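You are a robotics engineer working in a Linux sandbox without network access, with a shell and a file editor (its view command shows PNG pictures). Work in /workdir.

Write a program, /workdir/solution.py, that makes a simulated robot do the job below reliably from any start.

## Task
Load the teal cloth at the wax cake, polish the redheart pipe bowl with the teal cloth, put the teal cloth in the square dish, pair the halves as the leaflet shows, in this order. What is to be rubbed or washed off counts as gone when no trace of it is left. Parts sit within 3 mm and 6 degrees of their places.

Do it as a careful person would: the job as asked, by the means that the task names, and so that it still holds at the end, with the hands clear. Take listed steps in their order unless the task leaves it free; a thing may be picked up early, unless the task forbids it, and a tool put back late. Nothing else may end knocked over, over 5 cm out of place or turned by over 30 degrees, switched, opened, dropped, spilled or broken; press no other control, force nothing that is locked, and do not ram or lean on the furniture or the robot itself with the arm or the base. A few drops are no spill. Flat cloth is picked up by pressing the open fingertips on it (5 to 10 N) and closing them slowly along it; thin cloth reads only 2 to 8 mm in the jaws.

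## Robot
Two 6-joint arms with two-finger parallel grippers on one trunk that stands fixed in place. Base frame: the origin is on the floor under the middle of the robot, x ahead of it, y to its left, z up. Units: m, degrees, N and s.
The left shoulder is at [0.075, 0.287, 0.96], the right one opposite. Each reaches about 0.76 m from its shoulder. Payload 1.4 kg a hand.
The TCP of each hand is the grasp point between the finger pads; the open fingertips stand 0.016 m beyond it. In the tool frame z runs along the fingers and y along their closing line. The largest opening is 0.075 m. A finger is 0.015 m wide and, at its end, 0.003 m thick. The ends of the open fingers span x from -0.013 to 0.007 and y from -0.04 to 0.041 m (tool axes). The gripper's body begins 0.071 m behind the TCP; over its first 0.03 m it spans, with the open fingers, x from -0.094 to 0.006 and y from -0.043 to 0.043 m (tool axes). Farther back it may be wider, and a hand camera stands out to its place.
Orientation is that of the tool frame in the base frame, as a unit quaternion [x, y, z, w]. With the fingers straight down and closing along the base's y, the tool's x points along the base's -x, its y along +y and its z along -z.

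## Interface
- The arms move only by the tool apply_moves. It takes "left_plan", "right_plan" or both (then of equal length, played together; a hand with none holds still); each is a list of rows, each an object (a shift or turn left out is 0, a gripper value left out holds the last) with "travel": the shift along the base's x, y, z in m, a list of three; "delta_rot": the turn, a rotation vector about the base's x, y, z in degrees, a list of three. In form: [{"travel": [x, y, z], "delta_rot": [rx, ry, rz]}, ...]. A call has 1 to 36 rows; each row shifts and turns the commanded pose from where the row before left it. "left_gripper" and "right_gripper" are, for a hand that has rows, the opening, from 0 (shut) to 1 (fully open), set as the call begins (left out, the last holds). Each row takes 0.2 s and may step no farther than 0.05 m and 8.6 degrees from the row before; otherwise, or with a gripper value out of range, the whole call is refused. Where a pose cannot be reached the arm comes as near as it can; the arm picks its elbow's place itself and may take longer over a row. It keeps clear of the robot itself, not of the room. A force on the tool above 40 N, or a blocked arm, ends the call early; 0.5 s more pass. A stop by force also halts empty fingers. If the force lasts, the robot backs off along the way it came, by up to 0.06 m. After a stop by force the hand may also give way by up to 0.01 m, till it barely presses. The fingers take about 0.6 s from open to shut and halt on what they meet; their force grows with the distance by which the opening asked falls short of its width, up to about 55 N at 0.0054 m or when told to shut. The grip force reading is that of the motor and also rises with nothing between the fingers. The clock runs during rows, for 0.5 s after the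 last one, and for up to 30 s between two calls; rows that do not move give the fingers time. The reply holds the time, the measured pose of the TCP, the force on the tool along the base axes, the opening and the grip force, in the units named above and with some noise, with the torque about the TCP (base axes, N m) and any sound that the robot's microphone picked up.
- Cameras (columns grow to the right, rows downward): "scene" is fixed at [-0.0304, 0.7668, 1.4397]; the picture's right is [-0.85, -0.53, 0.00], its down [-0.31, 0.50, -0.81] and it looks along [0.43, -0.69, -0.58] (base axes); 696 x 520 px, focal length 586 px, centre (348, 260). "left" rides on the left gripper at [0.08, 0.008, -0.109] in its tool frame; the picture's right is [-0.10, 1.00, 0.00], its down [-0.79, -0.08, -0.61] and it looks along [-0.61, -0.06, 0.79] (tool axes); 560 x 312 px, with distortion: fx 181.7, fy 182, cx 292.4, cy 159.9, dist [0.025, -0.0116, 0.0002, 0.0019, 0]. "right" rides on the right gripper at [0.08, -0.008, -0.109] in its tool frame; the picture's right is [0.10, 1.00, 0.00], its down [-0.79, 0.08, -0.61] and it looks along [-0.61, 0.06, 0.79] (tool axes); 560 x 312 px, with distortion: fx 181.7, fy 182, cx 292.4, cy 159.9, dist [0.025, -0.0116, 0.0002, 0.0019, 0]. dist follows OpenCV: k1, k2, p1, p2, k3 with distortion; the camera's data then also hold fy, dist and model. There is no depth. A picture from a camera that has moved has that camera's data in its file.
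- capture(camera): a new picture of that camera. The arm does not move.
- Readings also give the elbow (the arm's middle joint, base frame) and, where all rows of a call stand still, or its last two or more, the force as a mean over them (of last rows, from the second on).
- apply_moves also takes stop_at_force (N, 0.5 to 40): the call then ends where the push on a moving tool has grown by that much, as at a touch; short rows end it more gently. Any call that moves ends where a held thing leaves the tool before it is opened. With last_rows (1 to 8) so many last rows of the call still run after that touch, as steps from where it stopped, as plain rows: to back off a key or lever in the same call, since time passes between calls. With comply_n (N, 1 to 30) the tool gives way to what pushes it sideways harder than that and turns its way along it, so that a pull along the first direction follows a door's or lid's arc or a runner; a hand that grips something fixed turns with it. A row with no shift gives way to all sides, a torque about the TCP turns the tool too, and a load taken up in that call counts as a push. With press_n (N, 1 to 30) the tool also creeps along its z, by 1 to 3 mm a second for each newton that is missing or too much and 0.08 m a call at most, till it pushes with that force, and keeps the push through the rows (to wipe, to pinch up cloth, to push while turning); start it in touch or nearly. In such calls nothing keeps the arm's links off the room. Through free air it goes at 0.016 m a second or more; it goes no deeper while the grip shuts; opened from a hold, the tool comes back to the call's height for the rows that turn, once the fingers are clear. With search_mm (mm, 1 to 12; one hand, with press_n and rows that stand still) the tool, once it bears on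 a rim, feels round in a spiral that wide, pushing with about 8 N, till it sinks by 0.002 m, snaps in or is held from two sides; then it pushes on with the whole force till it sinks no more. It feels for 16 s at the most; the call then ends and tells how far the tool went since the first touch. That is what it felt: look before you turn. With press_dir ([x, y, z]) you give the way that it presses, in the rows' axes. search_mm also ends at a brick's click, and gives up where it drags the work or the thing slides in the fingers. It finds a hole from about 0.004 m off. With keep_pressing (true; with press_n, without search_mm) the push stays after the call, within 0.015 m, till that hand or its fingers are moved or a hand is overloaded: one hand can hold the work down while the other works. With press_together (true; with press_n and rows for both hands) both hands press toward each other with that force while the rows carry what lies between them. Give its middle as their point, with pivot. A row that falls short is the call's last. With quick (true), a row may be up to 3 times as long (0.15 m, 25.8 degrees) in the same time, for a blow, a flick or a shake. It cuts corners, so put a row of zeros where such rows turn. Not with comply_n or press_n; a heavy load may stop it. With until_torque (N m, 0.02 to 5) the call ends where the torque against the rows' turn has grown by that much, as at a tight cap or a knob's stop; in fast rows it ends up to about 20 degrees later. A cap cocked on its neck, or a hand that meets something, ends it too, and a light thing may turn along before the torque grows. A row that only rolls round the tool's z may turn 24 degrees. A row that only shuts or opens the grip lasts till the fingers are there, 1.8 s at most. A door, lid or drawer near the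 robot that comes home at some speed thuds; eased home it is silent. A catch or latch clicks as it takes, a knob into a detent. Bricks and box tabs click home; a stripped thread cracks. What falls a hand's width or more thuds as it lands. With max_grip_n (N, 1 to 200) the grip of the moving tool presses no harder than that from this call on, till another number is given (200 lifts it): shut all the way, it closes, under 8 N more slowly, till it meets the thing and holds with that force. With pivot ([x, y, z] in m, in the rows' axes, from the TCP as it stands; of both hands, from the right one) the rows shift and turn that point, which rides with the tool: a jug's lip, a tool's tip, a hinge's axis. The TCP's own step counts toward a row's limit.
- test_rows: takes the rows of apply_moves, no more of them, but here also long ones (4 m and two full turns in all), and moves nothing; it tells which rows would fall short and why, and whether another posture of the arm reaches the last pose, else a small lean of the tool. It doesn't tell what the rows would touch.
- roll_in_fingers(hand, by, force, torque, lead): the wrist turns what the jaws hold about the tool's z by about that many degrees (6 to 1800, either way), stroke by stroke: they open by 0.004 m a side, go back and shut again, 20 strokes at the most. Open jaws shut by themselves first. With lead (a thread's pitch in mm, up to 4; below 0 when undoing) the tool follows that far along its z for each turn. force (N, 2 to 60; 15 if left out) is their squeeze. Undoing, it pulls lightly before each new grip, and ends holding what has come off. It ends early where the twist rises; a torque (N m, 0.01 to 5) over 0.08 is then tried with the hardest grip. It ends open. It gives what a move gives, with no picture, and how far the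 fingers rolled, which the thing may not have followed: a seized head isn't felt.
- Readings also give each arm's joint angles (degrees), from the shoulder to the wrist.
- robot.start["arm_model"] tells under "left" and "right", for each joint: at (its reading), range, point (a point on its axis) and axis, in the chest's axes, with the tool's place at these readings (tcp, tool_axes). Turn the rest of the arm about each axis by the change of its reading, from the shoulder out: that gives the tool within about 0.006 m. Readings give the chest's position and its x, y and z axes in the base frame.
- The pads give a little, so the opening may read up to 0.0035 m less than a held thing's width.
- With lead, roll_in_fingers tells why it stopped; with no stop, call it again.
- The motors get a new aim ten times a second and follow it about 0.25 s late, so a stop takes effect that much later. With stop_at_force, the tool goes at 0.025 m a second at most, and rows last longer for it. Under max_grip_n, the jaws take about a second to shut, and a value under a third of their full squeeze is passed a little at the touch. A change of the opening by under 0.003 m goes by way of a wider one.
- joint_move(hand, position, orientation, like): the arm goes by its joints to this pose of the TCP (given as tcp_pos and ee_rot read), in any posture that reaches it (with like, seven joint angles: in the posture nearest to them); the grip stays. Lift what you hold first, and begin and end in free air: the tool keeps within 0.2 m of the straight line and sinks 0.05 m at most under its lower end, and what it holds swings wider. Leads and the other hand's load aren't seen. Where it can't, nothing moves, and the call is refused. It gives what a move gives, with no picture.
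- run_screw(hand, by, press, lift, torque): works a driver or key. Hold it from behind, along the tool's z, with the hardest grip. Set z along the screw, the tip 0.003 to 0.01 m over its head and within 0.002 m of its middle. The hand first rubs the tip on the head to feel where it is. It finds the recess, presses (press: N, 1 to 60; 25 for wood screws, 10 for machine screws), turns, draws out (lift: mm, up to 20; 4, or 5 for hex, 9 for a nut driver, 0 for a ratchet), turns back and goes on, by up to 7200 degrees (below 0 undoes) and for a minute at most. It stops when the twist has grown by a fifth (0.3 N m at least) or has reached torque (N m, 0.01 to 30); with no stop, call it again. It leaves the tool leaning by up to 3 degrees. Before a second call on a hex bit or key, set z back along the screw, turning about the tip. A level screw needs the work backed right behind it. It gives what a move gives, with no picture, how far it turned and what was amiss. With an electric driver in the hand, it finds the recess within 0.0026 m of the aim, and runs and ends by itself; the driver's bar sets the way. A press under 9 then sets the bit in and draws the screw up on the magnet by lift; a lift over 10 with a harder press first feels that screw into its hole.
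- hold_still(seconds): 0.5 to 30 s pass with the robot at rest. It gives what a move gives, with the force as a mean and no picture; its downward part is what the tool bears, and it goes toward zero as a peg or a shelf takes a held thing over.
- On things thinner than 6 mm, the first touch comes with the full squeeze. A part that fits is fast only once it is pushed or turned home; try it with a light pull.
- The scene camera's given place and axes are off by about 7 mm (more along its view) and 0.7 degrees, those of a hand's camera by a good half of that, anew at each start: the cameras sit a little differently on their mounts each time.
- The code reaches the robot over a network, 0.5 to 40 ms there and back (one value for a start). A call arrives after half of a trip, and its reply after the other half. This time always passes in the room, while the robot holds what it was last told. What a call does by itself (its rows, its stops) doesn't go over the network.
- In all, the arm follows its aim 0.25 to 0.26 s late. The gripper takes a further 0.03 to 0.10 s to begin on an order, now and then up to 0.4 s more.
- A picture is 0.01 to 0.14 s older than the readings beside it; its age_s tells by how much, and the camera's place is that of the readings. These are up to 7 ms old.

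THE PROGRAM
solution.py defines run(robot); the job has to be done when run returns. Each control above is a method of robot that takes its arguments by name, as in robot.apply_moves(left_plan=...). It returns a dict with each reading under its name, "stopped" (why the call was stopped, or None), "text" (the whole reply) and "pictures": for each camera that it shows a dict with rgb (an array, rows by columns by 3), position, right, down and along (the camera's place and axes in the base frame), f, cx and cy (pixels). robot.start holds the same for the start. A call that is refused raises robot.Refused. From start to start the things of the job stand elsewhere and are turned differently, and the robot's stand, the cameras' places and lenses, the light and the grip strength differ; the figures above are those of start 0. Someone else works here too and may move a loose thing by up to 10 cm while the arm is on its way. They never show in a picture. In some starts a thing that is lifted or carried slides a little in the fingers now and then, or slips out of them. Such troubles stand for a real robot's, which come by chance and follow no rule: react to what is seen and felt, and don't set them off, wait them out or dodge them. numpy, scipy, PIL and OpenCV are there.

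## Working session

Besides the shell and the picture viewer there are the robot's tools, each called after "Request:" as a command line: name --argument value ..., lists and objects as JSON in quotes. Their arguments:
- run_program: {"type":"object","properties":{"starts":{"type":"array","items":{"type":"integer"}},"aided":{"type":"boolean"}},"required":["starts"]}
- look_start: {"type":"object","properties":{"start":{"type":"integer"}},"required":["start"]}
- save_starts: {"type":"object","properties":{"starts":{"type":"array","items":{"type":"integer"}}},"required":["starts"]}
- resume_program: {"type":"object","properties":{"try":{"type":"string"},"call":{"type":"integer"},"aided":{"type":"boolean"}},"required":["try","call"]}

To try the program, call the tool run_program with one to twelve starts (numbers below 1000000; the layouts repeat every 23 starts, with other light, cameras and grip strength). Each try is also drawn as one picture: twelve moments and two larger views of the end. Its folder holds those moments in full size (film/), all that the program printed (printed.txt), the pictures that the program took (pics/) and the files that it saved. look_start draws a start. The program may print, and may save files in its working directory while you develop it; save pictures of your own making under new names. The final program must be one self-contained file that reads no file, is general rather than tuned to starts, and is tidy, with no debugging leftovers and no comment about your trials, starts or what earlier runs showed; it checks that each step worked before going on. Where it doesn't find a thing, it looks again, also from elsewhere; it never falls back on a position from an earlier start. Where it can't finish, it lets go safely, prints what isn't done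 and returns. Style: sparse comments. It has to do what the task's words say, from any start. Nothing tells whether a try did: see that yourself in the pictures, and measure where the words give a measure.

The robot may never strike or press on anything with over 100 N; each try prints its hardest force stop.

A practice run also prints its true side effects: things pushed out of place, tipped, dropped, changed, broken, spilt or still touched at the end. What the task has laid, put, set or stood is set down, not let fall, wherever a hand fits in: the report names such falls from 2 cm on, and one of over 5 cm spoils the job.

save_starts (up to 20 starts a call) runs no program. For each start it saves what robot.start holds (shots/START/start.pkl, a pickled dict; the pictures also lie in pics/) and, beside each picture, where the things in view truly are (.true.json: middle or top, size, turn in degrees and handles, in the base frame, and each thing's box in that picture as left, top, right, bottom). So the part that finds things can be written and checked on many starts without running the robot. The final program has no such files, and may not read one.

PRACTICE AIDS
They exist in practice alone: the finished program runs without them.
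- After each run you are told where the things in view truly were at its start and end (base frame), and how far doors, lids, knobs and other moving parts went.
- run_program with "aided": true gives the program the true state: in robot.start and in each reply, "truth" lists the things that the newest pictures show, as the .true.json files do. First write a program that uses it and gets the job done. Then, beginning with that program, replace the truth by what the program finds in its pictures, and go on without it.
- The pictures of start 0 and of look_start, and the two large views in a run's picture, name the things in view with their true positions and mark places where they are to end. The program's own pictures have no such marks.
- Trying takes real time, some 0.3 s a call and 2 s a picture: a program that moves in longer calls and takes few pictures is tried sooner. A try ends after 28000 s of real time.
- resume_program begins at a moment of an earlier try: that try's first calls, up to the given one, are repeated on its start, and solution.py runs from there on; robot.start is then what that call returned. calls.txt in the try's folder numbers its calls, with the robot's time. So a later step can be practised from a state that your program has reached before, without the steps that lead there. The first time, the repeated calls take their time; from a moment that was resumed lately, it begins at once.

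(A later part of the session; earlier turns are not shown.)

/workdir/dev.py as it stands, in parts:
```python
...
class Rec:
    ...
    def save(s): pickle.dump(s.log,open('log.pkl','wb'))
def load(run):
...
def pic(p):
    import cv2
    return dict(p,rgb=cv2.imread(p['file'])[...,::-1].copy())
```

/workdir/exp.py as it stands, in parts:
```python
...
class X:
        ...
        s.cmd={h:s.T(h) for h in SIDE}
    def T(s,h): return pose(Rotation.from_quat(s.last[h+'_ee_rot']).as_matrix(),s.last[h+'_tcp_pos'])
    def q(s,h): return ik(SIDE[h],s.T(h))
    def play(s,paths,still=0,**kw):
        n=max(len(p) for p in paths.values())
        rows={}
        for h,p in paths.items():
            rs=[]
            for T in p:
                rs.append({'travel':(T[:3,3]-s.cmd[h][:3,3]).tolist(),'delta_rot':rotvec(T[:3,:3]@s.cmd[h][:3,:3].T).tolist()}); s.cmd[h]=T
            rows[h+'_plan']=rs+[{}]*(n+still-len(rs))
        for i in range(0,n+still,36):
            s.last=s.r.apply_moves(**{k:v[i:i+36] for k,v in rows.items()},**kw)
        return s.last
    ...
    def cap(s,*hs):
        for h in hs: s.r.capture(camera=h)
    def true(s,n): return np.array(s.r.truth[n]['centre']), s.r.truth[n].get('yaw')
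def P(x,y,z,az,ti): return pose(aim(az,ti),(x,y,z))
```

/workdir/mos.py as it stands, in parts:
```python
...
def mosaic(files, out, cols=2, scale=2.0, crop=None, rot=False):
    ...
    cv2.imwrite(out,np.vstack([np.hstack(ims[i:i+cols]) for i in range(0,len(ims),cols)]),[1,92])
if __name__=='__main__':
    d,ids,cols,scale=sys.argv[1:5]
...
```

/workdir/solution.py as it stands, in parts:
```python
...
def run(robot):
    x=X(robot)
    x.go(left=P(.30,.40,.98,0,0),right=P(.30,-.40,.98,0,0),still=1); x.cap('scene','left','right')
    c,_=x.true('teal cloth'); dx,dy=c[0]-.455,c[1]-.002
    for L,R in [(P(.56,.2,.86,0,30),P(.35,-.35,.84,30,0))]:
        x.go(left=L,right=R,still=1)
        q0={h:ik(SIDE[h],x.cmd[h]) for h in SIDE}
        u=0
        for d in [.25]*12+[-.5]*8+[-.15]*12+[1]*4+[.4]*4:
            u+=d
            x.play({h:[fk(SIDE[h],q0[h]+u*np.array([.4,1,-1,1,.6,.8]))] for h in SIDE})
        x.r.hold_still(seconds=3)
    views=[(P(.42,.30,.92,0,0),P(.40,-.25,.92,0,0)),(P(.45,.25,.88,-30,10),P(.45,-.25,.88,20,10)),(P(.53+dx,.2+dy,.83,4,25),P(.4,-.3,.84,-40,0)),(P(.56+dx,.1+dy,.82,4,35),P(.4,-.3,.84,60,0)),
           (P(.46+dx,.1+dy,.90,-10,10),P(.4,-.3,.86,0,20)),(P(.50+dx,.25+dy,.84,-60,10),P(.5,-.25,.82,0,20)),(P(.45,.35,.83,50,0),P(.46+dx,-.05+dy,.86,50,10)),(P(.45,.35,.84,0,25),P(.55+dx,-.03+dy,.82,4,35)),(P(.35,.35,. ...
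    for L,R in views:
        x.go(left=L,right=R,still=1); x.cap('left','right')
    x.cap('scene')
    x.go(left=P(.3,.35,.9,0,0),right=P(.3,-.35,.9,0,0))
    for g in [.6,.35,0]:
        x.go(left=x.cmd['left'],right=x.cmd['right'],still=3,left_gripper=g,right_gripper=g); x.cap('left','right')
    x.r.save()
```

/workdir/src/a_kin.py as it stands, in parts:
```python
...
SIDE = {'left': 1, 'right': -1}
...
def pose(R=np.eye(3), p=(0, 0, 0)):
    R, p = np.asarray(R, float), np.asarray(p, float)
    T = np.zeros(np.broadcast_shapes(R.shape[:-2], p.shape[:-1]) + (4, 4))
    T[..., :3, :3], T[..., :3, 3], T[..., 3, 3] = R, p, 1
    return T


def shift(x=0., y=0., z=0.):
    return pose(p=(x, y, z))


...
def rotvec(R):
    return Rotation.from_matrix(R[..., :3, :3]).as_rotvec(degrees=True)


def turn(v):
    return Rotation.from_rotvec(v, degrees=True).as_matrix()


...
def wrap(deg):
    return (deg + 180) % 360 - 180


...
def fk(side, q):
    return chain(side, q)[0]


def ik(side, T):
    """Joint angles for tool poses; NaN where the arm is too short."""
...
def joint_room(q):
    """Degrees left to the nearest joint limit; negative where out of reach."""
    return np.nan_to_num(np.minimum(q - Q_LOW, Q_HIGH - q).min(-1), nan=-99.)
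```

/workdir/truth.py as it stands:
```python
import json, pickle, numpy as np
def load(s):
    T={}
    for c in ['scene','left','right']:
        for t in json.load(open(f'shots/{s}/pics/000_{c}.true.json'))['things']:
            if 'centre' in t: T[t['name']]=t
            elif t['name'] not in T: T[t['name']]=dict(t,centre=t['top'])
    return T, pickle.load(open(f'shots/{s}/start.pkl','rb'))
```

```bash
cd /workdir; cat > t2.py <<'E'
from exp import *
import matplotlib; matplotlib.use('Agg'); import matplotlib.pyplot as plt
E
python3 t2.py; cat > t2.py <<'E'
from exp import *
def replay(run):
    log=dev.load(run); st=log[0][2]
    def T(r,h): return pose(Rotation.from_quat(r[h+'_ee_rot']).as_matrix(),r[h+'_tcp_pos'])
    cmd={h:T(st,h) for h in SIDE}; out=[]
    for n,kw,r in log[1:]:
        if n in('apply_moves','hold_still') and 'refused' not in r:
            for h in SIDE:
                for row in kw.get(h+'_plan',[]):
                    cmd[h]=pose(turn(row.get('delta_rot',[0,0,0]))@cmd[h][:3,:3],cmd[h][:3,3]+row.get('travel',[0,0,0]))
            out.append((dict(cmd),{h:T(r,h) for h in SIDE},r))
    return out
if __name__=='__main__':
  for run in ['004_start0','004_start14']:
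    o=replay(run)
    q0={h:ik(SIDE[h],o[1][1][h]) for h in SIDE}
    for i,(c,m,r) in enumerate(o[1:43]):
        if run=='004_start0' or i%4==0: print(i,*[f"{ik(SIDE[h],m[h])-q0[h]} lag {ik(SIDE[h],c[h])-ik(SIDE[h],m[h])}" for h in ['left']],r['left_contact_force'])
  for run in ['004_start11','004_start14']:
    for c,m,r in replay(run)[43:52]: print(*[(c[h][:3,3],(m[h][:3,3]-c[h][:3,3])*1000) for h in SIDE])
E
python3 t2.py | sed 's/array//g'
```

```text
0 [0. 0. 0. 0. 0. 0.] lag [-0.56  1.77 -1.53 -1.44  1.27  1.47] [-11.4, 2.3, -0.2]
1 [ 0.05  0.17 -0.2   0.06  0.2   0.37] lag [-0.51  1.85 -1.58 -1.25  1.22  1.29] [-10.7, 3.2, -0.1]
2 [-0.01  0.41 -0.23  0.01  0.43  0.85] lag [-0.35  1.86 -1.8  -0.95  1.14  1.01] [-9.7, 2.8, -1.1]
3 [-0.06  0.92 -0.69 -0.05  0.99  1.12] lag [-0.2   1.6  -1.59 -0.64  0.73  0.95] [-11.5, 3.1, -1.2]
4 [-0.02  0.93 -0.62 -0.21  1.16  1.27] lag [-0.13  1.84 -1.91 -0.23  0.71  0.99] [-7.7, 2.6, -0.1]
5 [ 0.09  1.39 -0.79 -0.01  1.21  1.53] lag [-0.15  1.63 -1.99 -0.18  0.81  0.94] [-10.6, 2.7, -0.6]
6 [ 0.1   1.66 -1.1  -0.21  1.31  1.72] lag [-0.06  1.61 -1.93  0.27  0.86  0.95] [-11.0, 3.0, -0.6]
7 [ 0.13  1.7  -1.18 -0.14  1.46  1.89] lag [ 0.02  1.82 -2.1   0.45  0.86  0.97] [-11.1, 2.0, -0.5]
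8 [ 0.24  1.89 -1.41 -0.32  1.5   1.99] lag [ 0.    1.87 -2.12  0.88  0.97  1.08] [-11.4, 2.5, -0.5]
9 [ 0.27  1.95 -1.56 -0.2   1.65  2.17] lag [ 0.08  2.07 -2.22  1.01  0.96  1.1 ] [-10.1, 1.2, -0.3]
10 [ 0.28  2.83 -2.67  0.07  1.87  2.57] lag [ 0.16  1.44 -1.36  0.99  0.9   0.9 ] [-11.1, 2.4, -0.8]
11 [ 0.33  2.78 -2.55  0.    1.85  2.53] lag [ 0.22  1.74 -1.73  1.3   1.07  1.14] [-9.5, 2.6, 0.4]
12 [ 0.31  2.77 -2.57  0.09  2.1   3.08] lag [ 0.33  2.   -1.96  1.47  0.97  0.79] [-10.1, 2.5, -0.2]
13 [ 0.27  2.8  -2.57  0.07  2.12  3.11] lag [ 0.17  1.47 -1.46  0.99  0.65  0.35] [-12.2, 2.5, -0.5]
14 [ 0.14  2.83 -2.61  0.08  2.15  3.12] lag [ 0.1   0.93 -0.92  0.48  0.32 -0.05] [-4.7, 1.2, 0.7]
15 [ 0.06  2.73 -2.48 -0.11  2.05  2.98] lag [-0.02  0.54 -0.55  0.17  0.12 -0.31] [-1.5, 1.1, 0.5]
16 [ 0.02  2.75 -2.48 -0.15  1.94  2.93] lag [-0.18  0.02 -0.05 -0.29 -0.07 -0.66] [4.6, -0.9, 0.5]
17 [ 0.01  2.74 -2.51 -0.12  1.92  2.83] lag [-0.36 -0.47  0.48 -0.82 -0.35 -0.96] [5.4, -0.6, 1.4]
18 [-0.02  2.74 -1.89 -0.61  1.87  2.29] lag [-0.53 -0.97  0.36 -0.83 -0.6  -0.82] [9.0, -2.0, 0.4]
19 [-0.12  2.71 -1.59 -1.19  1.64  1.95] lag [-0.64 -1.45  0.56 -0.75 -0.67 -0.88] [10.3, -2.8, -0.7]
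20 [-0.36  2.66 -1.14 -1.61  1.56  1.39] lag [-0.59 -1.89  0.61 -0.84 -0.89 -0.72] [11.3, -1.6, -0.9]
21 [-0.38  2.67 -1.15 -1.6   1.56  1.4 ] lag [-0.64 -2.05  0.77 -0.99 -0.98 -0.85] [11.1, -2.5, -1.0]
22 [-0.49  2.58 -0.67 -2.02  1.45  1.3 ] lag [-0.58 -2.11  0.44 -0.72 -0.96 -0.88] [11.7, -2.3, -1.1]
23 [-0.62  2.59 -0.78 -2.03  1.4   1.32] lag [-0.52 -2.27  0.7  -0.86 -1.   -1.01] [11.8, -2.3, -0.7]
24 [-0.59  2.56 -0.76 -2.06  1.24  1.21] lag [-0.61 -2.39  0.83 -0.98 -0.94 -1.02] [10.0, -1.8, -1.2]
25 [-0.66  2.26 -0.56 -2.23  1.16  1.05] lag [-0.59 -2.24  0.78 -0.96 -0.94 -0.98] [10.2, -1.7, -0.5]
26 [-0.79  2.   -0.36 -2.41  1.09  0.94] lag [-0.53 -2.14  0.73 -0.93 -0.97 -0.99] [10.1, -2.3, 0.6]
27 [-0.79  1.9  -0.12 -2.85  0.87  0.75] lag [-0.58 -2.18  0.64 -0.64 -0.83 -0.92] [11.3, -1.6, -0.3]
28 [-0.85  1.86 -0.12 -2.81  0.87  0.69] lag [-0.59 -2.29  0.79 -0.83 -0.92 -0.98] [10.4, -0.4, -1.5]
29 [-0.91  1.44  0.26 -3.02  0.74  0.41] lag [-0.59 -2.02  0.56 -0.77 -0.88 -0.83] [10.5, -2.8, -0.5]
30 [-0.93  1.44  0.25 -3.02  0.61  0.35] lag [-0.63 -2.17  0.72 -0.92 -0.84 -0.88] [9.5, -2.2, -0.8]
31 [-0.96  1.33  0.33 -3.19  0.37  0.19] lag [-0.66 -2.22  0.79 -0.9  -0.7  -0.84] [11.8, -3.4, -1.0]
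32 [-1.05  1.27  0.33 -3.12  0.39  0.16] lag [-0.62 -2.3   0.94 -1.12 -0.8  -0.93] [8.3, -1.6, -2.0]
33 [-1.04  1.27  0.4  -3.16  0.55  0.34] lag [-0.24 -1.3  -0.13 -0.08 -0.36 -0.31] [4.7, -0.9, -0.6]
34 [-0.81  1.21  0.63 -3.43  0.63  0.33] lag [-0.07 -0.24 -1.36  1.19  0.16  0.5 ] [0.4, 0.0, -0.8]
35 [-0.68  1.3   0.47 -3.22  0.65  0.67] lag [ 0.2   0.67 -2.2   1.98  0.74  0.96] [-8.4, 1.9, -1.4]
36 [-0.42  1.43 -0.79 -2.18  0.97  1.15] lag [ 0.34  1.54 -1.94  1.94  1.02  1.28] [-11.3, 1.9, -0.6]
37 [-0.29  1.98 -1.67 -1.15  1.33  1.8 ] lag [ 0.37  1.39 -1.46  1.3   0.9   0.95] [-11.2, 1.9, -1.5]
38 [-0.14  1.95 -1.55 -1.2   1.48  2.09] lag [ 0.38  1.82 -1.98  1.76  0.99  0.98] [-9.3, 1.4, 0.7]
39 [-0.1   2.74 -2.21 -0.54  1.88  2.47] lag [ 0.51  1.43 -1.72  1.5   0.83  0.92] [-12.7, 1.3, -0.8]
40 [ 0.17  2.87 -2.48 -0.28  1.95  2.66] lag [ 0.39  1.7  -1.85  1.64  1.    1.05] [-8.4, 1.5, 0.0]
41 [ 0.21  2.83 -2.38 -0.45  1.98  2.73] lag [ 0.36  1.73 -1.95  1.81  0.97  0.98] [-7.3, 1.5, 1.0]
0 [0. 0. 0. 0. 0. 0.] lag [-0.31  1.53 -1.42 -1.22  1.13  1.26] [-10.5, 2.5, -0.1]
4 [ 0.18  0.9  -1.03 -0.06  0.35  0.9 ] lag [-0.09  1.63 -1.39 -0.16  1.38  1.16] [-11.0, 2.9, -1.0]
8 [ 0.29  2.36 -2.5   0.17  1.51  1.93] lag [ 0.2   1.17 -0.93  0.62  0.83  0.93] [-10.5, 2.7, -0.5]
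12 [ 0.4   3.16 -3.12  0.43  1.88  2.47] lag [ 0.49  1.37 -1.31  1.35  1.05  1.19] [-12.0, 2.0, -1.1]
16 [ 0.22  3.1  -3.16  0.4   1.82  2.42] lag [-0.12 -0.57  0.73 -0.62 -0.09 -0.36] [6.2, -1.4, 0.6]
20 [-0.06  2.84 -1.28 -1.09  1.33  1.29] lag [-0.65 -2.31  0.86 -1.13 -0.8  -0.83] [11.7, -2.0, -1.1]
24 [-0.39  1.87 -0.37 -1.73  1.34  0.86] lag [-0.56 -1.94  0.55 -1.08 -1.17 -0.88] [11.1, -1.2, -0.1]
28 [-0.6   1.62 -0.16 -2.19  0.63  0.28] lag [-0.59 -2.29  0.94 -1.22 -0.81 -0.78] [11.8, -1.7, -0.7]
32 [-0.87  1.14  0.56 -3.06  0.5  -0.04] lag [-0.56 -2.41  0.82 -0.96 -1.05 -0.94] [10.4, -0.8, -0.8]
36 [-0.26  1.3  -0.79 -1.95  0.85  0.91] lag [ 0.43  1.43 -1.84  1.93  1.    1.31] [-10.6, 1.8, -0.9]
40 [ 0.32  2.91 -2.85  0.18  1.97  2.51] lag [ 0.49  1.42 -1.37  1.4   0.85  0.99] [-12.2, 1.4, -0.8]
(([0.42, 0.3 , 0.92]), ([  7.6,   0.1, -10. ])) (([ 0.4 , -0.25,  0.92]), ([-2. ,  0.7,  2.5]))
(([0.45, 0.25, 0.88]), ([-4.2,  3.6, -9.9])) (([ 0.45, -0.25,  0.88]), ([-0.1, -4.2, 11.6]))
(([0.58, 0.1 , 0.83]), ([0.4, 0.2, 6.9])) (([ 0.4 , -0.3 ,  0.84]), ([1.1, 4. , 6.9]))
(([0.61, 0.  , 0.82]), ([-5.2, 13.2, 14.7])) (([ 0.4 , -0.3 ,  0.84]), ([-4.3,  1.9,  2.5]))
(([0.51, 0.  , 0.9 ]), ([ 87.2,  18.2, -56.8])) (([ 0.4 , -0.3 ,  0.86]), ([ -3.5,   1.2, -21.8]))
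(([0.55, 0.15, 0.84]), ([ 70.8,  -9.2, -50.5])) (([ 0.5 , -0.25,  0.82]), ([  1.6,  -2.7, -12. ]))
(([0.45, 0.35, 0.83]), ([ 146. , -117.4,  -62.6])) (([ 0.51, -0.15,  0.86]), ([ -2.1, -24.2, -27.1]))
(([0.45, 0.35, 0.84]), ([ 147.3, -100.5,  -64.7])) (([ 0.6 , -0.13,  0.82]), ([-15.9, -25. , -47.7]))
(([0.35, 0.35, 0.86]), ([131.3, -87.6, -86.4])) (([ 0.57, -0.08,  0.88]), ([ -3.1, -30.3, -40.1]))
(([0.42, 0.3 , 0.92]), ([  5.9,  -1.8, -11.3])) (([ 0.4 , -0.25,  0.92]), ([ 1.2, -0.6,  1.5]))
(([0.45, 0.25, 0.88]), ([-2.8,  4.5, -9.2])) (([ 0.45, -0.25,  0.88]), ([ 1. , -4.6, 11.2]))
(([0.53, 0.05, 0.83]), ([-1.6, -1.7,  8.3])) (([ 0.4 , -0.3 ,  0.84]), ([0.7, 3.8, 8.2]))
(([ 0.56, -0.05,  0.82]), ([ 5.1, -7.2, 15.1])) (([ 0.4 , -0.3 ,  0.84]), ([-6.6,  0.8,  4.7]))
(([ 0.46, -0.05,  0.9 ]), ([ 83.4,   6.1, -67.4])) (([ 0.4 , -0.3 ,  0.86]), ([ -2.5,   0.5, -17.5]))
(([0.5 , 0.1 , 0.84]), ([ 62.4, -23.5, -63.8])) (([ 0.5 , -0.25,  0.82]), ([  1.2,  -1.8, -10.6]))
(([0.45, 0.35, 0.83]), ([116. , -63.6, -53.8])) (([ 0.46, -0.2 ,  0.86]), ([  0.2,   0.7, -12.1]))
(([0.45, 0.35, 0.84]), ([ 79.8, -72.8, -65.7])) (([ 0.55, -0.18,  0.82]), ([ -2.2,   2.5, -16. ]))
(([0.35, 0.35, 0.86]), ([ 76.7,   3.3, -77.7])) (([ 0.52, -0.13,  0.88]), ([  0.9,  -2.7, -29.9]))Traceback (most recent call last):
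  File "/workdir/t2.py", line 2, in <module>
    import matplotlib; matplotlib.use('Agg'); import matplotlib.pyplot as plt
    ^^^^^^^^^^^^^^^^^
ModuleNotFoundError: No module named 'matplotlib'
```

```bash
cd /workdir; python3 -c "
import dev, mos
f=[]
for run in ['004_start11','004_start14']:
    l=[p['file'] for n,k,r in dev.load(run)[1:] for c,p in r.get('pictures',{}).items() if c=='left']
    f+=[l[i] for i in [3,4,5,7,8,9]]
mos.mosaic(f,'v/a.jpg',3,1.15,None,True)"
```

```text
(no output)
```

View /workdir/v/a.jpg

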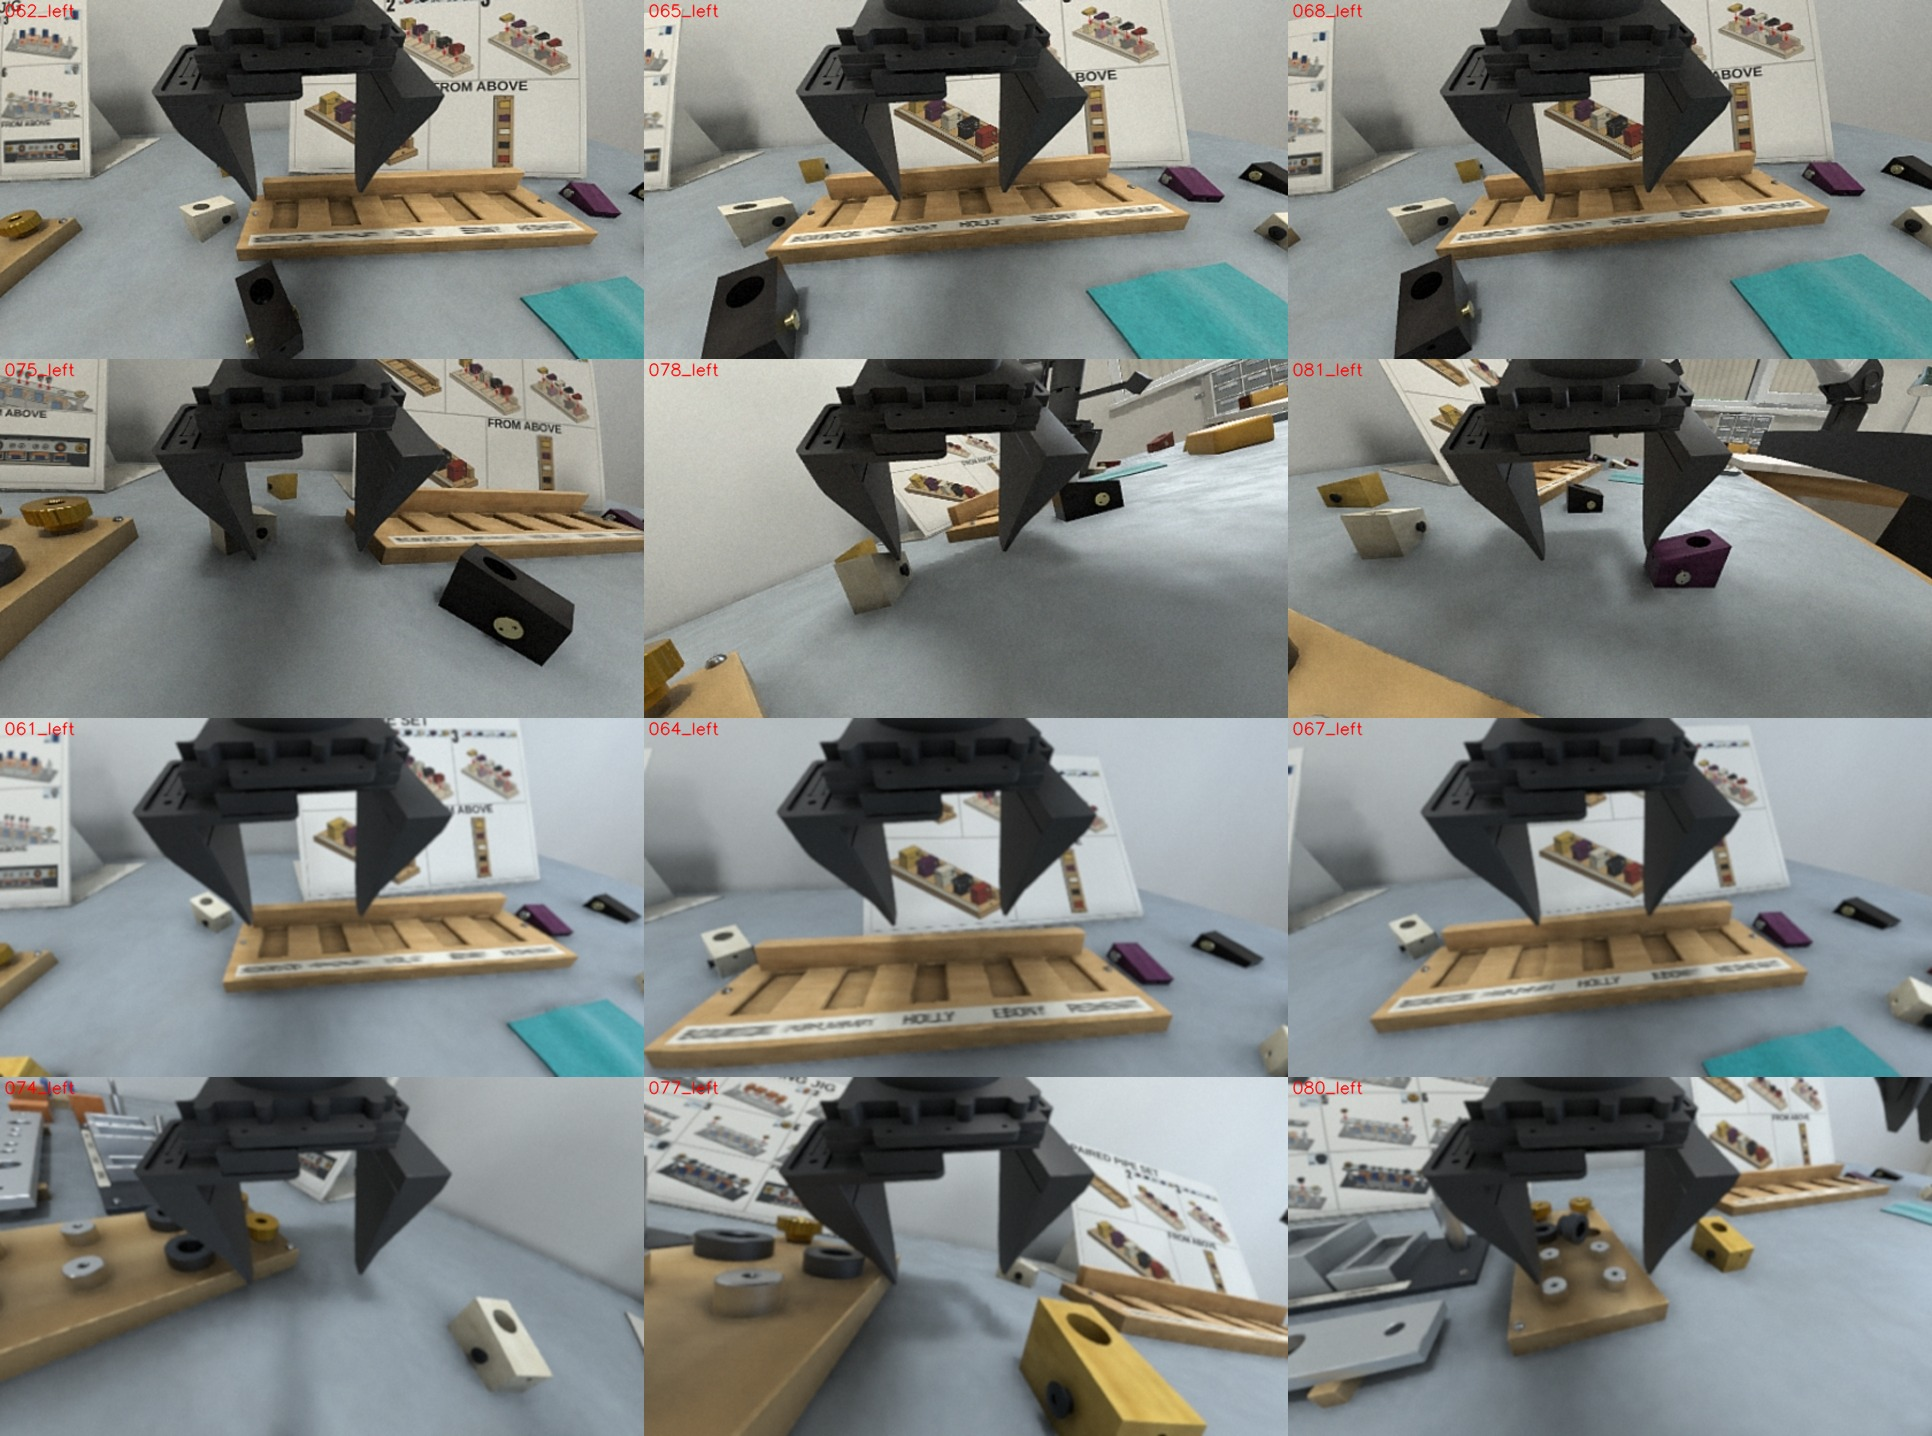

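```bash
cd /workdir
cat > t3.py <<'E'
from t2 import *
o=replay('004_start14')
for c,m,r in o[46:48]:
    print(r['stopped'],[l for l in r['text'].split('\n') if not l.split(':')[0].endswith(('pos','rot','force','torque','gap','elbow','position','axes'))])
# stiffness fit: J^T wrench against lag
A=[];B=[]
def jac(s,q):
    T=fk(s,q); Ts=fk(s,q+np.eye(6)*.01)
    return np.vstack([(Ts[:,:3,3]-T[:3,3]).T/np.radians(.01),rotvec(Ts[:,:3,:3]@T[:3,:3].T).T/.01])
for run in ['004_start0','004_start14','004_start11']:
  for h in SIDE:
    A=[];B=[]
    for c,m,r in replay(run)[:(46 if run!='004_start0' else 55)]:
        s=SIDE[h]; q=ik(s,m[h]); lag=ik(s,c[h])-q
        w=np.r_[r[h+'_contact_force'],r[h+'_wrist_torque']]
        if np.isfinite(lag).all(): A.append(lag);B.append(jac(s,q).T@w)
    A=np.array(A);B=np.array(B)
    f=[np.polyfit(B[:,i],A[:,i],1) for i in range(6)]
    print(run,h,'kp',np.array([-57.3/p[0] for p in f]),'off',np.array([p[1] for p in f]),'res',np.array([np.std(A[:,i]-np.polyval(f[i],B[:,i])) for i in range(6)]))
E
python3 t3.py
cat > t4.py <<'E'
from exp import *
from truth import load
from collections import defaultdict
D=defaultdict(list); TB=[]
for s in range(23):
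    T,st=load(s)
    for c in ['scene','left','right']:
        im=st['pictures'][c]['rgb'].astype(np.float32)
        L=np.log(im+6)
        for t in json.load(open(f'shots/{s}/pics/000_{c}.true.json'))['things'] if (json:=__import__('json')) else []:
            if 'box' not in t: continue
            x0,y0,x1,y1=t['box']
            if min(x1-x0,y1-y0)<13 or x0<5 or y0<5: continue
            ring=np.concatenate([L[y0-5:y0-2,x0:x1].reshape(-1,3),L[y1+2:y1+5,x0:x1].reshape(-1,3),L[y0:y1,x0-5:x0-2].reshape(-1,3),L[y0:y1,x1+2:x1+5].reshape(-1,3)])
            bg=np.median(ring,0); cx,cy=(x0+x1)//2,(y0+y1)//2
            if np.percentile(np.abs(ring-bg).max(1),70)>.15: continue
            v=np.median(L[cy-3:cy+4,cx-3:cx+4].reshape(-1,3),0)-bg
            D[t['name']].append([v[0]-v[1],v[2]-v[1],v.mean()]); TB.append(np.exp(bg)-6)
for n in sorted(D): a=np.array(D[n]); print('%-22s'%n,len(a),np.median(a,0),np.percentile(a,3,0),np.percentile(a,97,0))
TB=np.array(TB); print(np.percentile(TB,[0,5,50,95,100],0), np.percentile(np.log(TB[:,[0,2]]/TB[:,[1]]),[0,5,50,95,100],0))
E
python3 t4.py
```

```text
None ['t: 43.8', 'left_joint angles: [38.5, 76.8, 0.0, 18.3, 54.1, 110.8, 35.9]', 'left hand out of reach, approached as far as the arm can: row 3 (row 3: the arm is stretched; short by 0.005 m and 0.0 degrees)', 'right_joint angles: [-2.4, 29.0, 0.0, 99.6, 51.7, 89.4, 17.0]', "left joints allow a turn about the tool's z of: [0.0, 0.0]", "right joints allow a turn about the tool's z of: [100.0, -140.0]"]
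None ['t: 44.5', 'left_joint angles: [38.6, 76.7, 0.0, 16.9, 61.8, 110.2, 36.1]', "left hand out of reach, approached as far as the arm can: row 1 (row 1: the arm can't take that pose from this posture; short by 0.007 m and 2.0 degrees)", 'right_joint angles: [-2.8, 28.9, 0.0, 100.2, 50.1, 89.2, 19.5]', "left joints allow a turn about the tool's z of: [0.0, 0.0]", "right joints allow a turn about the tool's z of: [100.0, -140.0]"]
004_start0 left kp [ 102.16  -43.25  152.25 -280.61   19.24   11.73] off [-0.16 -0.54 -0.46  0.07  0.11 -0.06] res [0.35 1.03 0.45 1.03 0.78 0.54]
004_start0 right kp [  69.61  -54.48  151.43 -137.29   19.91   15.  ] off [ 0.05 -0.14  0.1  -0.16 -0.1  -0.01] res [0.28 1.2  0.47 0.59 0.52 0.53]
004_start14 left kp [  78.25  -41.21  170.05 -168.61   11.83   11.31] off [ 0.   -0.89 -0.15 -0.1   0.25 -0.08] res [0.3  0.78 0.36 0.81 0.7  0.36]
004_start14 right kp [ 68.57 -47.66 136.15 -90.75  22.66  17.94] off [-0.02  0.05 -0.1  -0.18 -0.01  0.04] res [0.18 1.04 0.22 0.41 0.49 0.31]
004_start11 left kp [ 111.31  -46.25  160.1  -162.26   16.41   12.02] off [-0.01 -0.52 -0.28 -0.02  0.01 -0.19] res [0.33 1.05 0.38 0.83 0.74 0.33]
004_start11 right kp [ 71.38 -42.66 143.95 -99.73  26.48  14.37] off [-0.06  0.14 -0.07 -0.12 -0.12  0.12] res [0.16 0.99 0.35 0.46 0.44 0.37]
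numpy/_core/fromnumeric.py:3860: RuntimeWarning: Mean of empty slice.
  return _methods._mean(a, axis=axis, dtype=dtype,
numpy/_core/_methods.py:136: RuntimeWarning: invalid value encountered in divide
  ret = um.true_divide(
Traceback (most recent call last):
  File "/workdir/t4.py", line 16, in <module>
    if np.percentile(np.abs(ring-bg).max(1),70)>.15: continue
       ~~~~~~~~~~~~~^^^^^^^^^^^^^^^^^^^^^^^^^^^
IndexError: index -1 is out of bounds for axis 0 with size 0
```

```bash
cd /workdir; sed -i 's/or x0<5 or y0<5:/or x0<5 or y0<5 or x1>im.shape[1]-6 or y1>im.shape[0]-6:/' t4.py; python3 t4.py
cat >> exp.py <<'E'
def short(r,h): return f"t {r['t']} {h[0]} p {r[h+'_tcp_pos']} F {r[h+'_contact_force']} gap {r[h+'_finger_gap']} g {r[h+'_finger_force']} {r['stopped'] or ''} "+' | '.join(l for l in r['text'].split('\n') if not l.split(':')[0].endswith(('pos','rot','force','torque','gap','elbow','position','axes','angles','z of')) and not l.startswith('t:'))
def jm(x,h,T):
    x.last=x.r.joint_move(hand=h,position=T[:3,3].tolist(),orientation=Rotation.from_matrix(T[:3,:3]).as_quat().tolist()); x.cmd[h]=T
    print('jm',short(x.last,h),'lag',ik(SIDE[h],T)-x.q(h))
E
cat > solution.py <<'E'
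import sys; sys.path[:0]=['/workdir']
from exp import *
def run(robot):
    x=X(robot); h='right'
    def go(T,**k):
        assert joint_room(ik(-1,T))>0,ik(-1,T)
        r=x.go(right=T,**k); print(short(r,h),'cmd',T[:3,3])
    def stay(n,**k):
        x.last=x.r.apply_moves(right_plan=[{}]*n,**k); print('stay',k,short(x.last,h))
    c,_=x.true('teal cloth'); w,wy=x.true('wax cake'); b,by=x.true('redheart pipe bowl')
    jm(x,'left',P(.28,.36,.96,0,0))
    jm(x,h,P(c[0],c[1],.82,4,10)); x.cap(h)
    go(P(c[0],c[1],.77,4,10),right_gripper=.6,step=.02); x.cap(h)
    for z in [.755,.745,.735]: go(P(c[0],c[1],z,4,10),step=.01)
    stay(8,press_n=6); x.cap(h)
    stay(10,press_n=6,right_gripper=0,max_grip_n=7)
    stay(4,right_gripper=0,max_grip_n=200); x.cap(h)
    go(x.cmd[h]@shift(0,0,-.09),step=.02); x.cap(h,'scene')
    jm(x,h,P(w[0],w[1],.85,20,5)); x.cap(h,'scene')
    go(P(w[0],w[1],.765,20,5),step=.015); x.cap(h,'scene')
    for i in range(3):
        for s in (1,-1): go(P(w[0],w[1]+s*.018,.765,20,5),step=.012)
    x.cap(h,'scene'); go(P(w[0],w[1],.85,20,5)); x.cap(h,'scene')
    az=wrap(by+180)
    go(P(b[0],b[1],.86,az,0)); x.cap(h,'scene')
    go(P(b[0],b[1],.765,az,0),step=.015); x.cap(h,'scene')
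    for k in range(3):
        for i in range(3):
            for s in (1,-1): go(P(b[0],b[1],.765,az,0)@shift(s*.02),step=.012)
        go(P(b[0],b[1],.765,az,0)); go(P(b[0],b[1],.88,az,0)); x.cap(h,'scene'); b,by=x.true('redheart pipe bowl'); print(b,by)
        if k<2: go(P(b[0],b[1],.765,az,0),step=.015)
    x.r.save()
E
```

```text
boxwood pipe bowl      39 [ 0.23 -0.67 -0.4 ] [ 0.2  -0.78 -0.75] [ 0.25 -0.58  0.05]
boxwood pipe stem      48 [ 0.22 -0.63  0.02] [ 0.18 -0.7  -0.8 ] [ 0.26 -0.4   0.18]
ebony pipe bowl        45 [ 0.09 -0.06 -1.45] [ 0.04 -0.11 -1.95] [ 0.12  0.   -1.04]
ebony pipe stem        44 [ 0.09 -0.07 -1.23] [ 0.05 -0.14 -1.41] [ 0.13  0.   -0.81]
holly pipe bowl        42 [ 0.07 -0.13 -0.03] [ 0.04 -0.19 -0.34] [ 0.1  -0.1   0.41]
holly pipe stem        41 [ 0.08 -0.12  0.36] [ 0.06 -0.16 -0.37] [ 0.1  -0.07  0.45]
purpleheart pipe bowl  41 [ 0.52  0.34 -0.85] [ 0.38  0.23 -1.25] [ 0.58  0.46 -0.53]
purpleheart pipe stem  28 [ 0.53  0.35 -0.63] [ 0.35  0.2  -0.72] [ 0.57  0.39 -0.4 ]
redheart pipe bowl     35 [ 0.52 -0.17 -0.58] [ 0.44 -0.24 -0.9 ] [ 0.56 -0.14 -0.09]
redheart pipe stem     52 [ 0.82 -0.25 -0.56] [ 0.6  -0.29 -1.11] [ 0.88 -0.1  -0.28]
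square dish            18 [ 0.03 -0.04  0.39] [ 0.02 -0.07  0.32] [ 0.06 -0.03  0.49]
teal cloth             40 [-0.71  0.01 -0.3 ] [-0.89 -0.01 -0.84] [-0.15  0.02 -0.18]
wax cake               33 [ 0.3  -0.79 -0.06] [ 0.24 -0.89 -0.17] [ 0.33 -0.58  0.05]
[[ 97.   100.   103.  ]
 [118.   125.25 129.  ]
 [143.75 153.   160.  ]
 [172.   182.   189.  ]
 [190.   201.5  203.  ]] [[-0.17 -0.03]
 [-0.12  0.  ]
 [-0.06  0.04]
 [-0.01  0.08]
 [ 0.01  0.14]]
```

Request:
run_program --starts '[9]' --aided true

```text
start 9: the program crashed; ended at 27 s after 33 calls; force stops 0; side effects: wj scrap is still touched; picture: runs/005_start9/film.png
truly, at the start (base frame, m): teal cloth middle [0.455, -0.098, 0.742], its own corners [[0.408, -0.051, 0.742], [0.417, -0.15, 0.742], [0.501, -0.144, 0.742], [0.492, -0.045, 0.742]], 100% lying open; wax cake middle [0.342, -0.136, 0.755], turned -85.0 degrees; redheart pipe bowl middle [0.576, -0.353, 0.757], turned 48.0 degrees; square dish top [0.251, -0.319, 0.744], turned 98.0 degrees; boxwood pipe bowl middle [0.525, 0.236, 0.757], turned -11.0 degrees; boxwood pipe stem middle [0.427, -0.253, 0.745], turned 11.0 degrees; purpleheart pipe bowl middle [0.334, 0.202, 0.757], turned -172.0 degrees; purpleheart pipe stem middle [0.604, -0.197, 0.745], turned 18.0 degrees; holly pipe bowl middle [0.701, 0.33, 0.757], turned -48.0 degrees; holly pipe stem middle [0.53, -0.188, 0.745], turned 19.0 degrees; ebony pipe bowl middle [0.493, 0.058, 0.757], turned -43.0 degrees; ebony pipe stem middle [0.681, -0.255, 0.745], turned -7.0 degrees; redheart pipe stem middle [0.515, -0.291, 0.745], turned 6.0 degrees; small drill bush middle [0.425, 0.431, 0.758], turned -90.0 degrees; small drill bush middle [0.425,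 0.389, 0.758], turned -90.0 degrees; small drill bush middle [0.465, 0.431, 0.758], turned -90.0 degrees
truly, at the end (base frame, m): teal cloth middle [0.341, -0.138, 0.815], its own corners [[0.291, -0.129, 0.804], [0.309, -0.169, 0.789], [0.386, -0.134, 0.787], [0.371, -0.11, 0.799]], 33% lying open; wax cake middle [0.343, -0.136, 0.755], turned -85.0 degrees; redheart pipe bowl middle [0.576, -0.353, 0.757], turned 48.0 degrees; square dish top [0.251, -0.319, 0.744], turned 98.0 degrees; boxwood pipe bowl middle [0.525, 0.236, 0.757], turned -11.0 degrees; boxwood pipe stem middle [0.427, -0.253, 0.745], turned 11.0 degrees; purpleheart pipe bowl middle [0.334, 0.202, 0.757], turned -172.0 degrees; purpleheart pipe stem middle [0.604, -0.197, 0.745], turned 18.0 degrees; holly pipe bowl middle [0.701, 0.33, 0.757], turned -48.0 degrees; holly pipe stem middle [0.53, -0.188, 0.745], turned 19.0 degrees; ebony pipe bowl middle [0.493, 0.058, 0.757], turned -43.0 degrees; ebony pipe stem middle [0.681, -0.255, 0.745], turned -7.0 degrees; redheart pipe stem middle [0.515, -0.291, 0.745], turned 6.0 degrees; square dish middle [0.251, -0.319, 0.748], turned 98.0 degrees; small drill bush middle [0.425, 0.389, 0.758], turned -90.0 degrees; small drill bush middle [0.425, 0.431, 0.758], turned -90.0 degrees
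6, 2.6, 2.2] gap 0.075 g 0.1   lag [-0.04 -1.35  1.22 -2.15 -0.31  1.41]
jm t 2.0 r p [0.4341, -0.1031, 0.8164] F [-7.7, -4.1, -0.7] gap 0.075 g 0.0   lag [-0.11  0.25 -1.56 -2.87 -1.69 -1.42]
t 3.2 r p [0.453, -0.0937, 0.7825] F [0.5, 0.1, 2.6] gap 0.045 g 0.0   cmd [ 0.46 -0.1   0.77]
t 4.2 r p [0.4562, -0.0919, 0.7699] F [-0.6, 0.4, 3.5] gap 0.045 g 0.2   cmd [ 0.46 -0.1   0.76]
t 5.1 r p [0.4577, -0.0913, 0.7601] F [-0.7, 1.0, 4.5] gap 0.045 g 0.1   cmd [ 0.46 -0.1   0.74]
t 6.0 r p [0.4578, -0.0913, 0.7592] F [-0.6, 0.3, 6.6] gap 0.045 g 0.1   cmd [ 0.46 -0.1   0.73]
stay {'press_n': 6} t 8.2 r p [0.4578, -0.0914, 0.7588] F [-2.6, -0.3, 10.0] gap 0.0449 g 0.1  
stay {'press_n': 6, 'right_gripper': 0, 'max_grip_n': 7} t 13.3 r p [0.4609, -0.0947, 0.7581] F [-5.8, -3.1, 9.2] gap 0.0042 g 9.5  
stay {'right_gripper': 0, 'max_grip_n': 200} t 14.7 r p [0.4609, -0.0946, 0.7581] F [-2.9, -1.6, 10.2] gap 0.0034 g 57.1  
t 16.2 r p [0.4449, -0.0977, 0.8071] F [6.0, 1.7, -2.7] gap 0.0034 g 57.5   cmd [ 0.44 -0.1   0.82]
jm t 17.3 r p [0.347, -0.1368, 0.8469] F [5.1, 3.4, -0.2] gap 0.0032 g 57.3   lag [ 0.34 -1.2   0.97 -0.02  1.05  2.47]
t 19.1 r p [0.3435, -0.138, 0.7878] F [-1.3, -1.7, 14.9] gap 0.0032 g 57.0   cmd [ 0.34 -0.14  0.77]
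t 20.1 r p [0.3451, -0.1279, 0.788] F [-5.0, -7.2, 14.0] gap 0.0032 g 56.9   cmd [ 0.34 -0.12  0.77]
t 21.3 r p [0.347, -0.1334, 0.7875] F [2.2, 5.5, 15.0] gap 0.0032 g 57.1   cmd [ 0.34 -0.15  0.77]
t 22.4 r p [0.3459, -0.1265, 0.7881] F [-6.0, -6.8, 14.0] gap 0.0032 g 57.1   cmd [ 0.34 -0.12  0.77]
t 23.5 r p [0.3484, -0.1319, 0.7876] F [1.9, 5.9, 14.5] gap 0.0032 g 57.0   cmd [ 0.34 -0.15  0.77]
t 24.7 r p [0.3474, -0.125, 0.788] F [-5.0, -7.7, 14.7] gap 0.0032 g 57.4   cmd [ 0.34 -0.12  0.77]
t 25.8 r p [0.3498, -0.1304, 0.7875] F [2.0, 5.8, 14.7] gap 0.0032 g 56.6   cmd [ 0.34 -0.15  0.77]
t 27.0 r p [0.3463, -0.1339, 0.84] F [0.2, -1.0, -3.7] gap 0.0032 g 57.1   cmd [ 0.34 -0.14  0.85]
Traceback (most recent call last):
  File "solution.py", line 25, in run
    go(P(b[0],b[1],.86,az,0)); x.cap(h,'scene')
    ~~^^^^^^^^^^^^^^^^^^^^^^^
  File "solution.py", line 6, in go
    assert joint_room(ik(-1,T))>0,ik(-1,T)
           ^^^^^^^^^^^^^^^^^^^^^^
AssertionError: [  -9.99   57.17   47.24   75.59   -0.   -122.01]
```

```bash
cd /workdir; cat > show.py <<'E'
import sys, dev, mos
# show.py RUN cam idx(list or all) cols scale crop
run,cam,idx,cols,scale=sys.argv[1:6]
l=[p['file'] for n,k,r in dev.load(run)[1:] for c,p in r.get('pictures',{}).items() if c in cam.split(',')]
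if idx!='all': l=[l[i] for i in eval(idx)]
crop=eval(sys.argv[6]) if len(sys.argv)>6 else None
mos.mosaic(l,sys.argv[7] if len(sys.argv)>7 else 'v/a.jpg',int(cols),float(scale),crop,cam!='scene'); print(len(l))
E
python3 show.py 005 right all 3 2 "(150,20,430,230)"; python3 show.py 005 scene all 3 2.5 "(240,220,480,420)" v/b.jpg
```

```text
6
2
```

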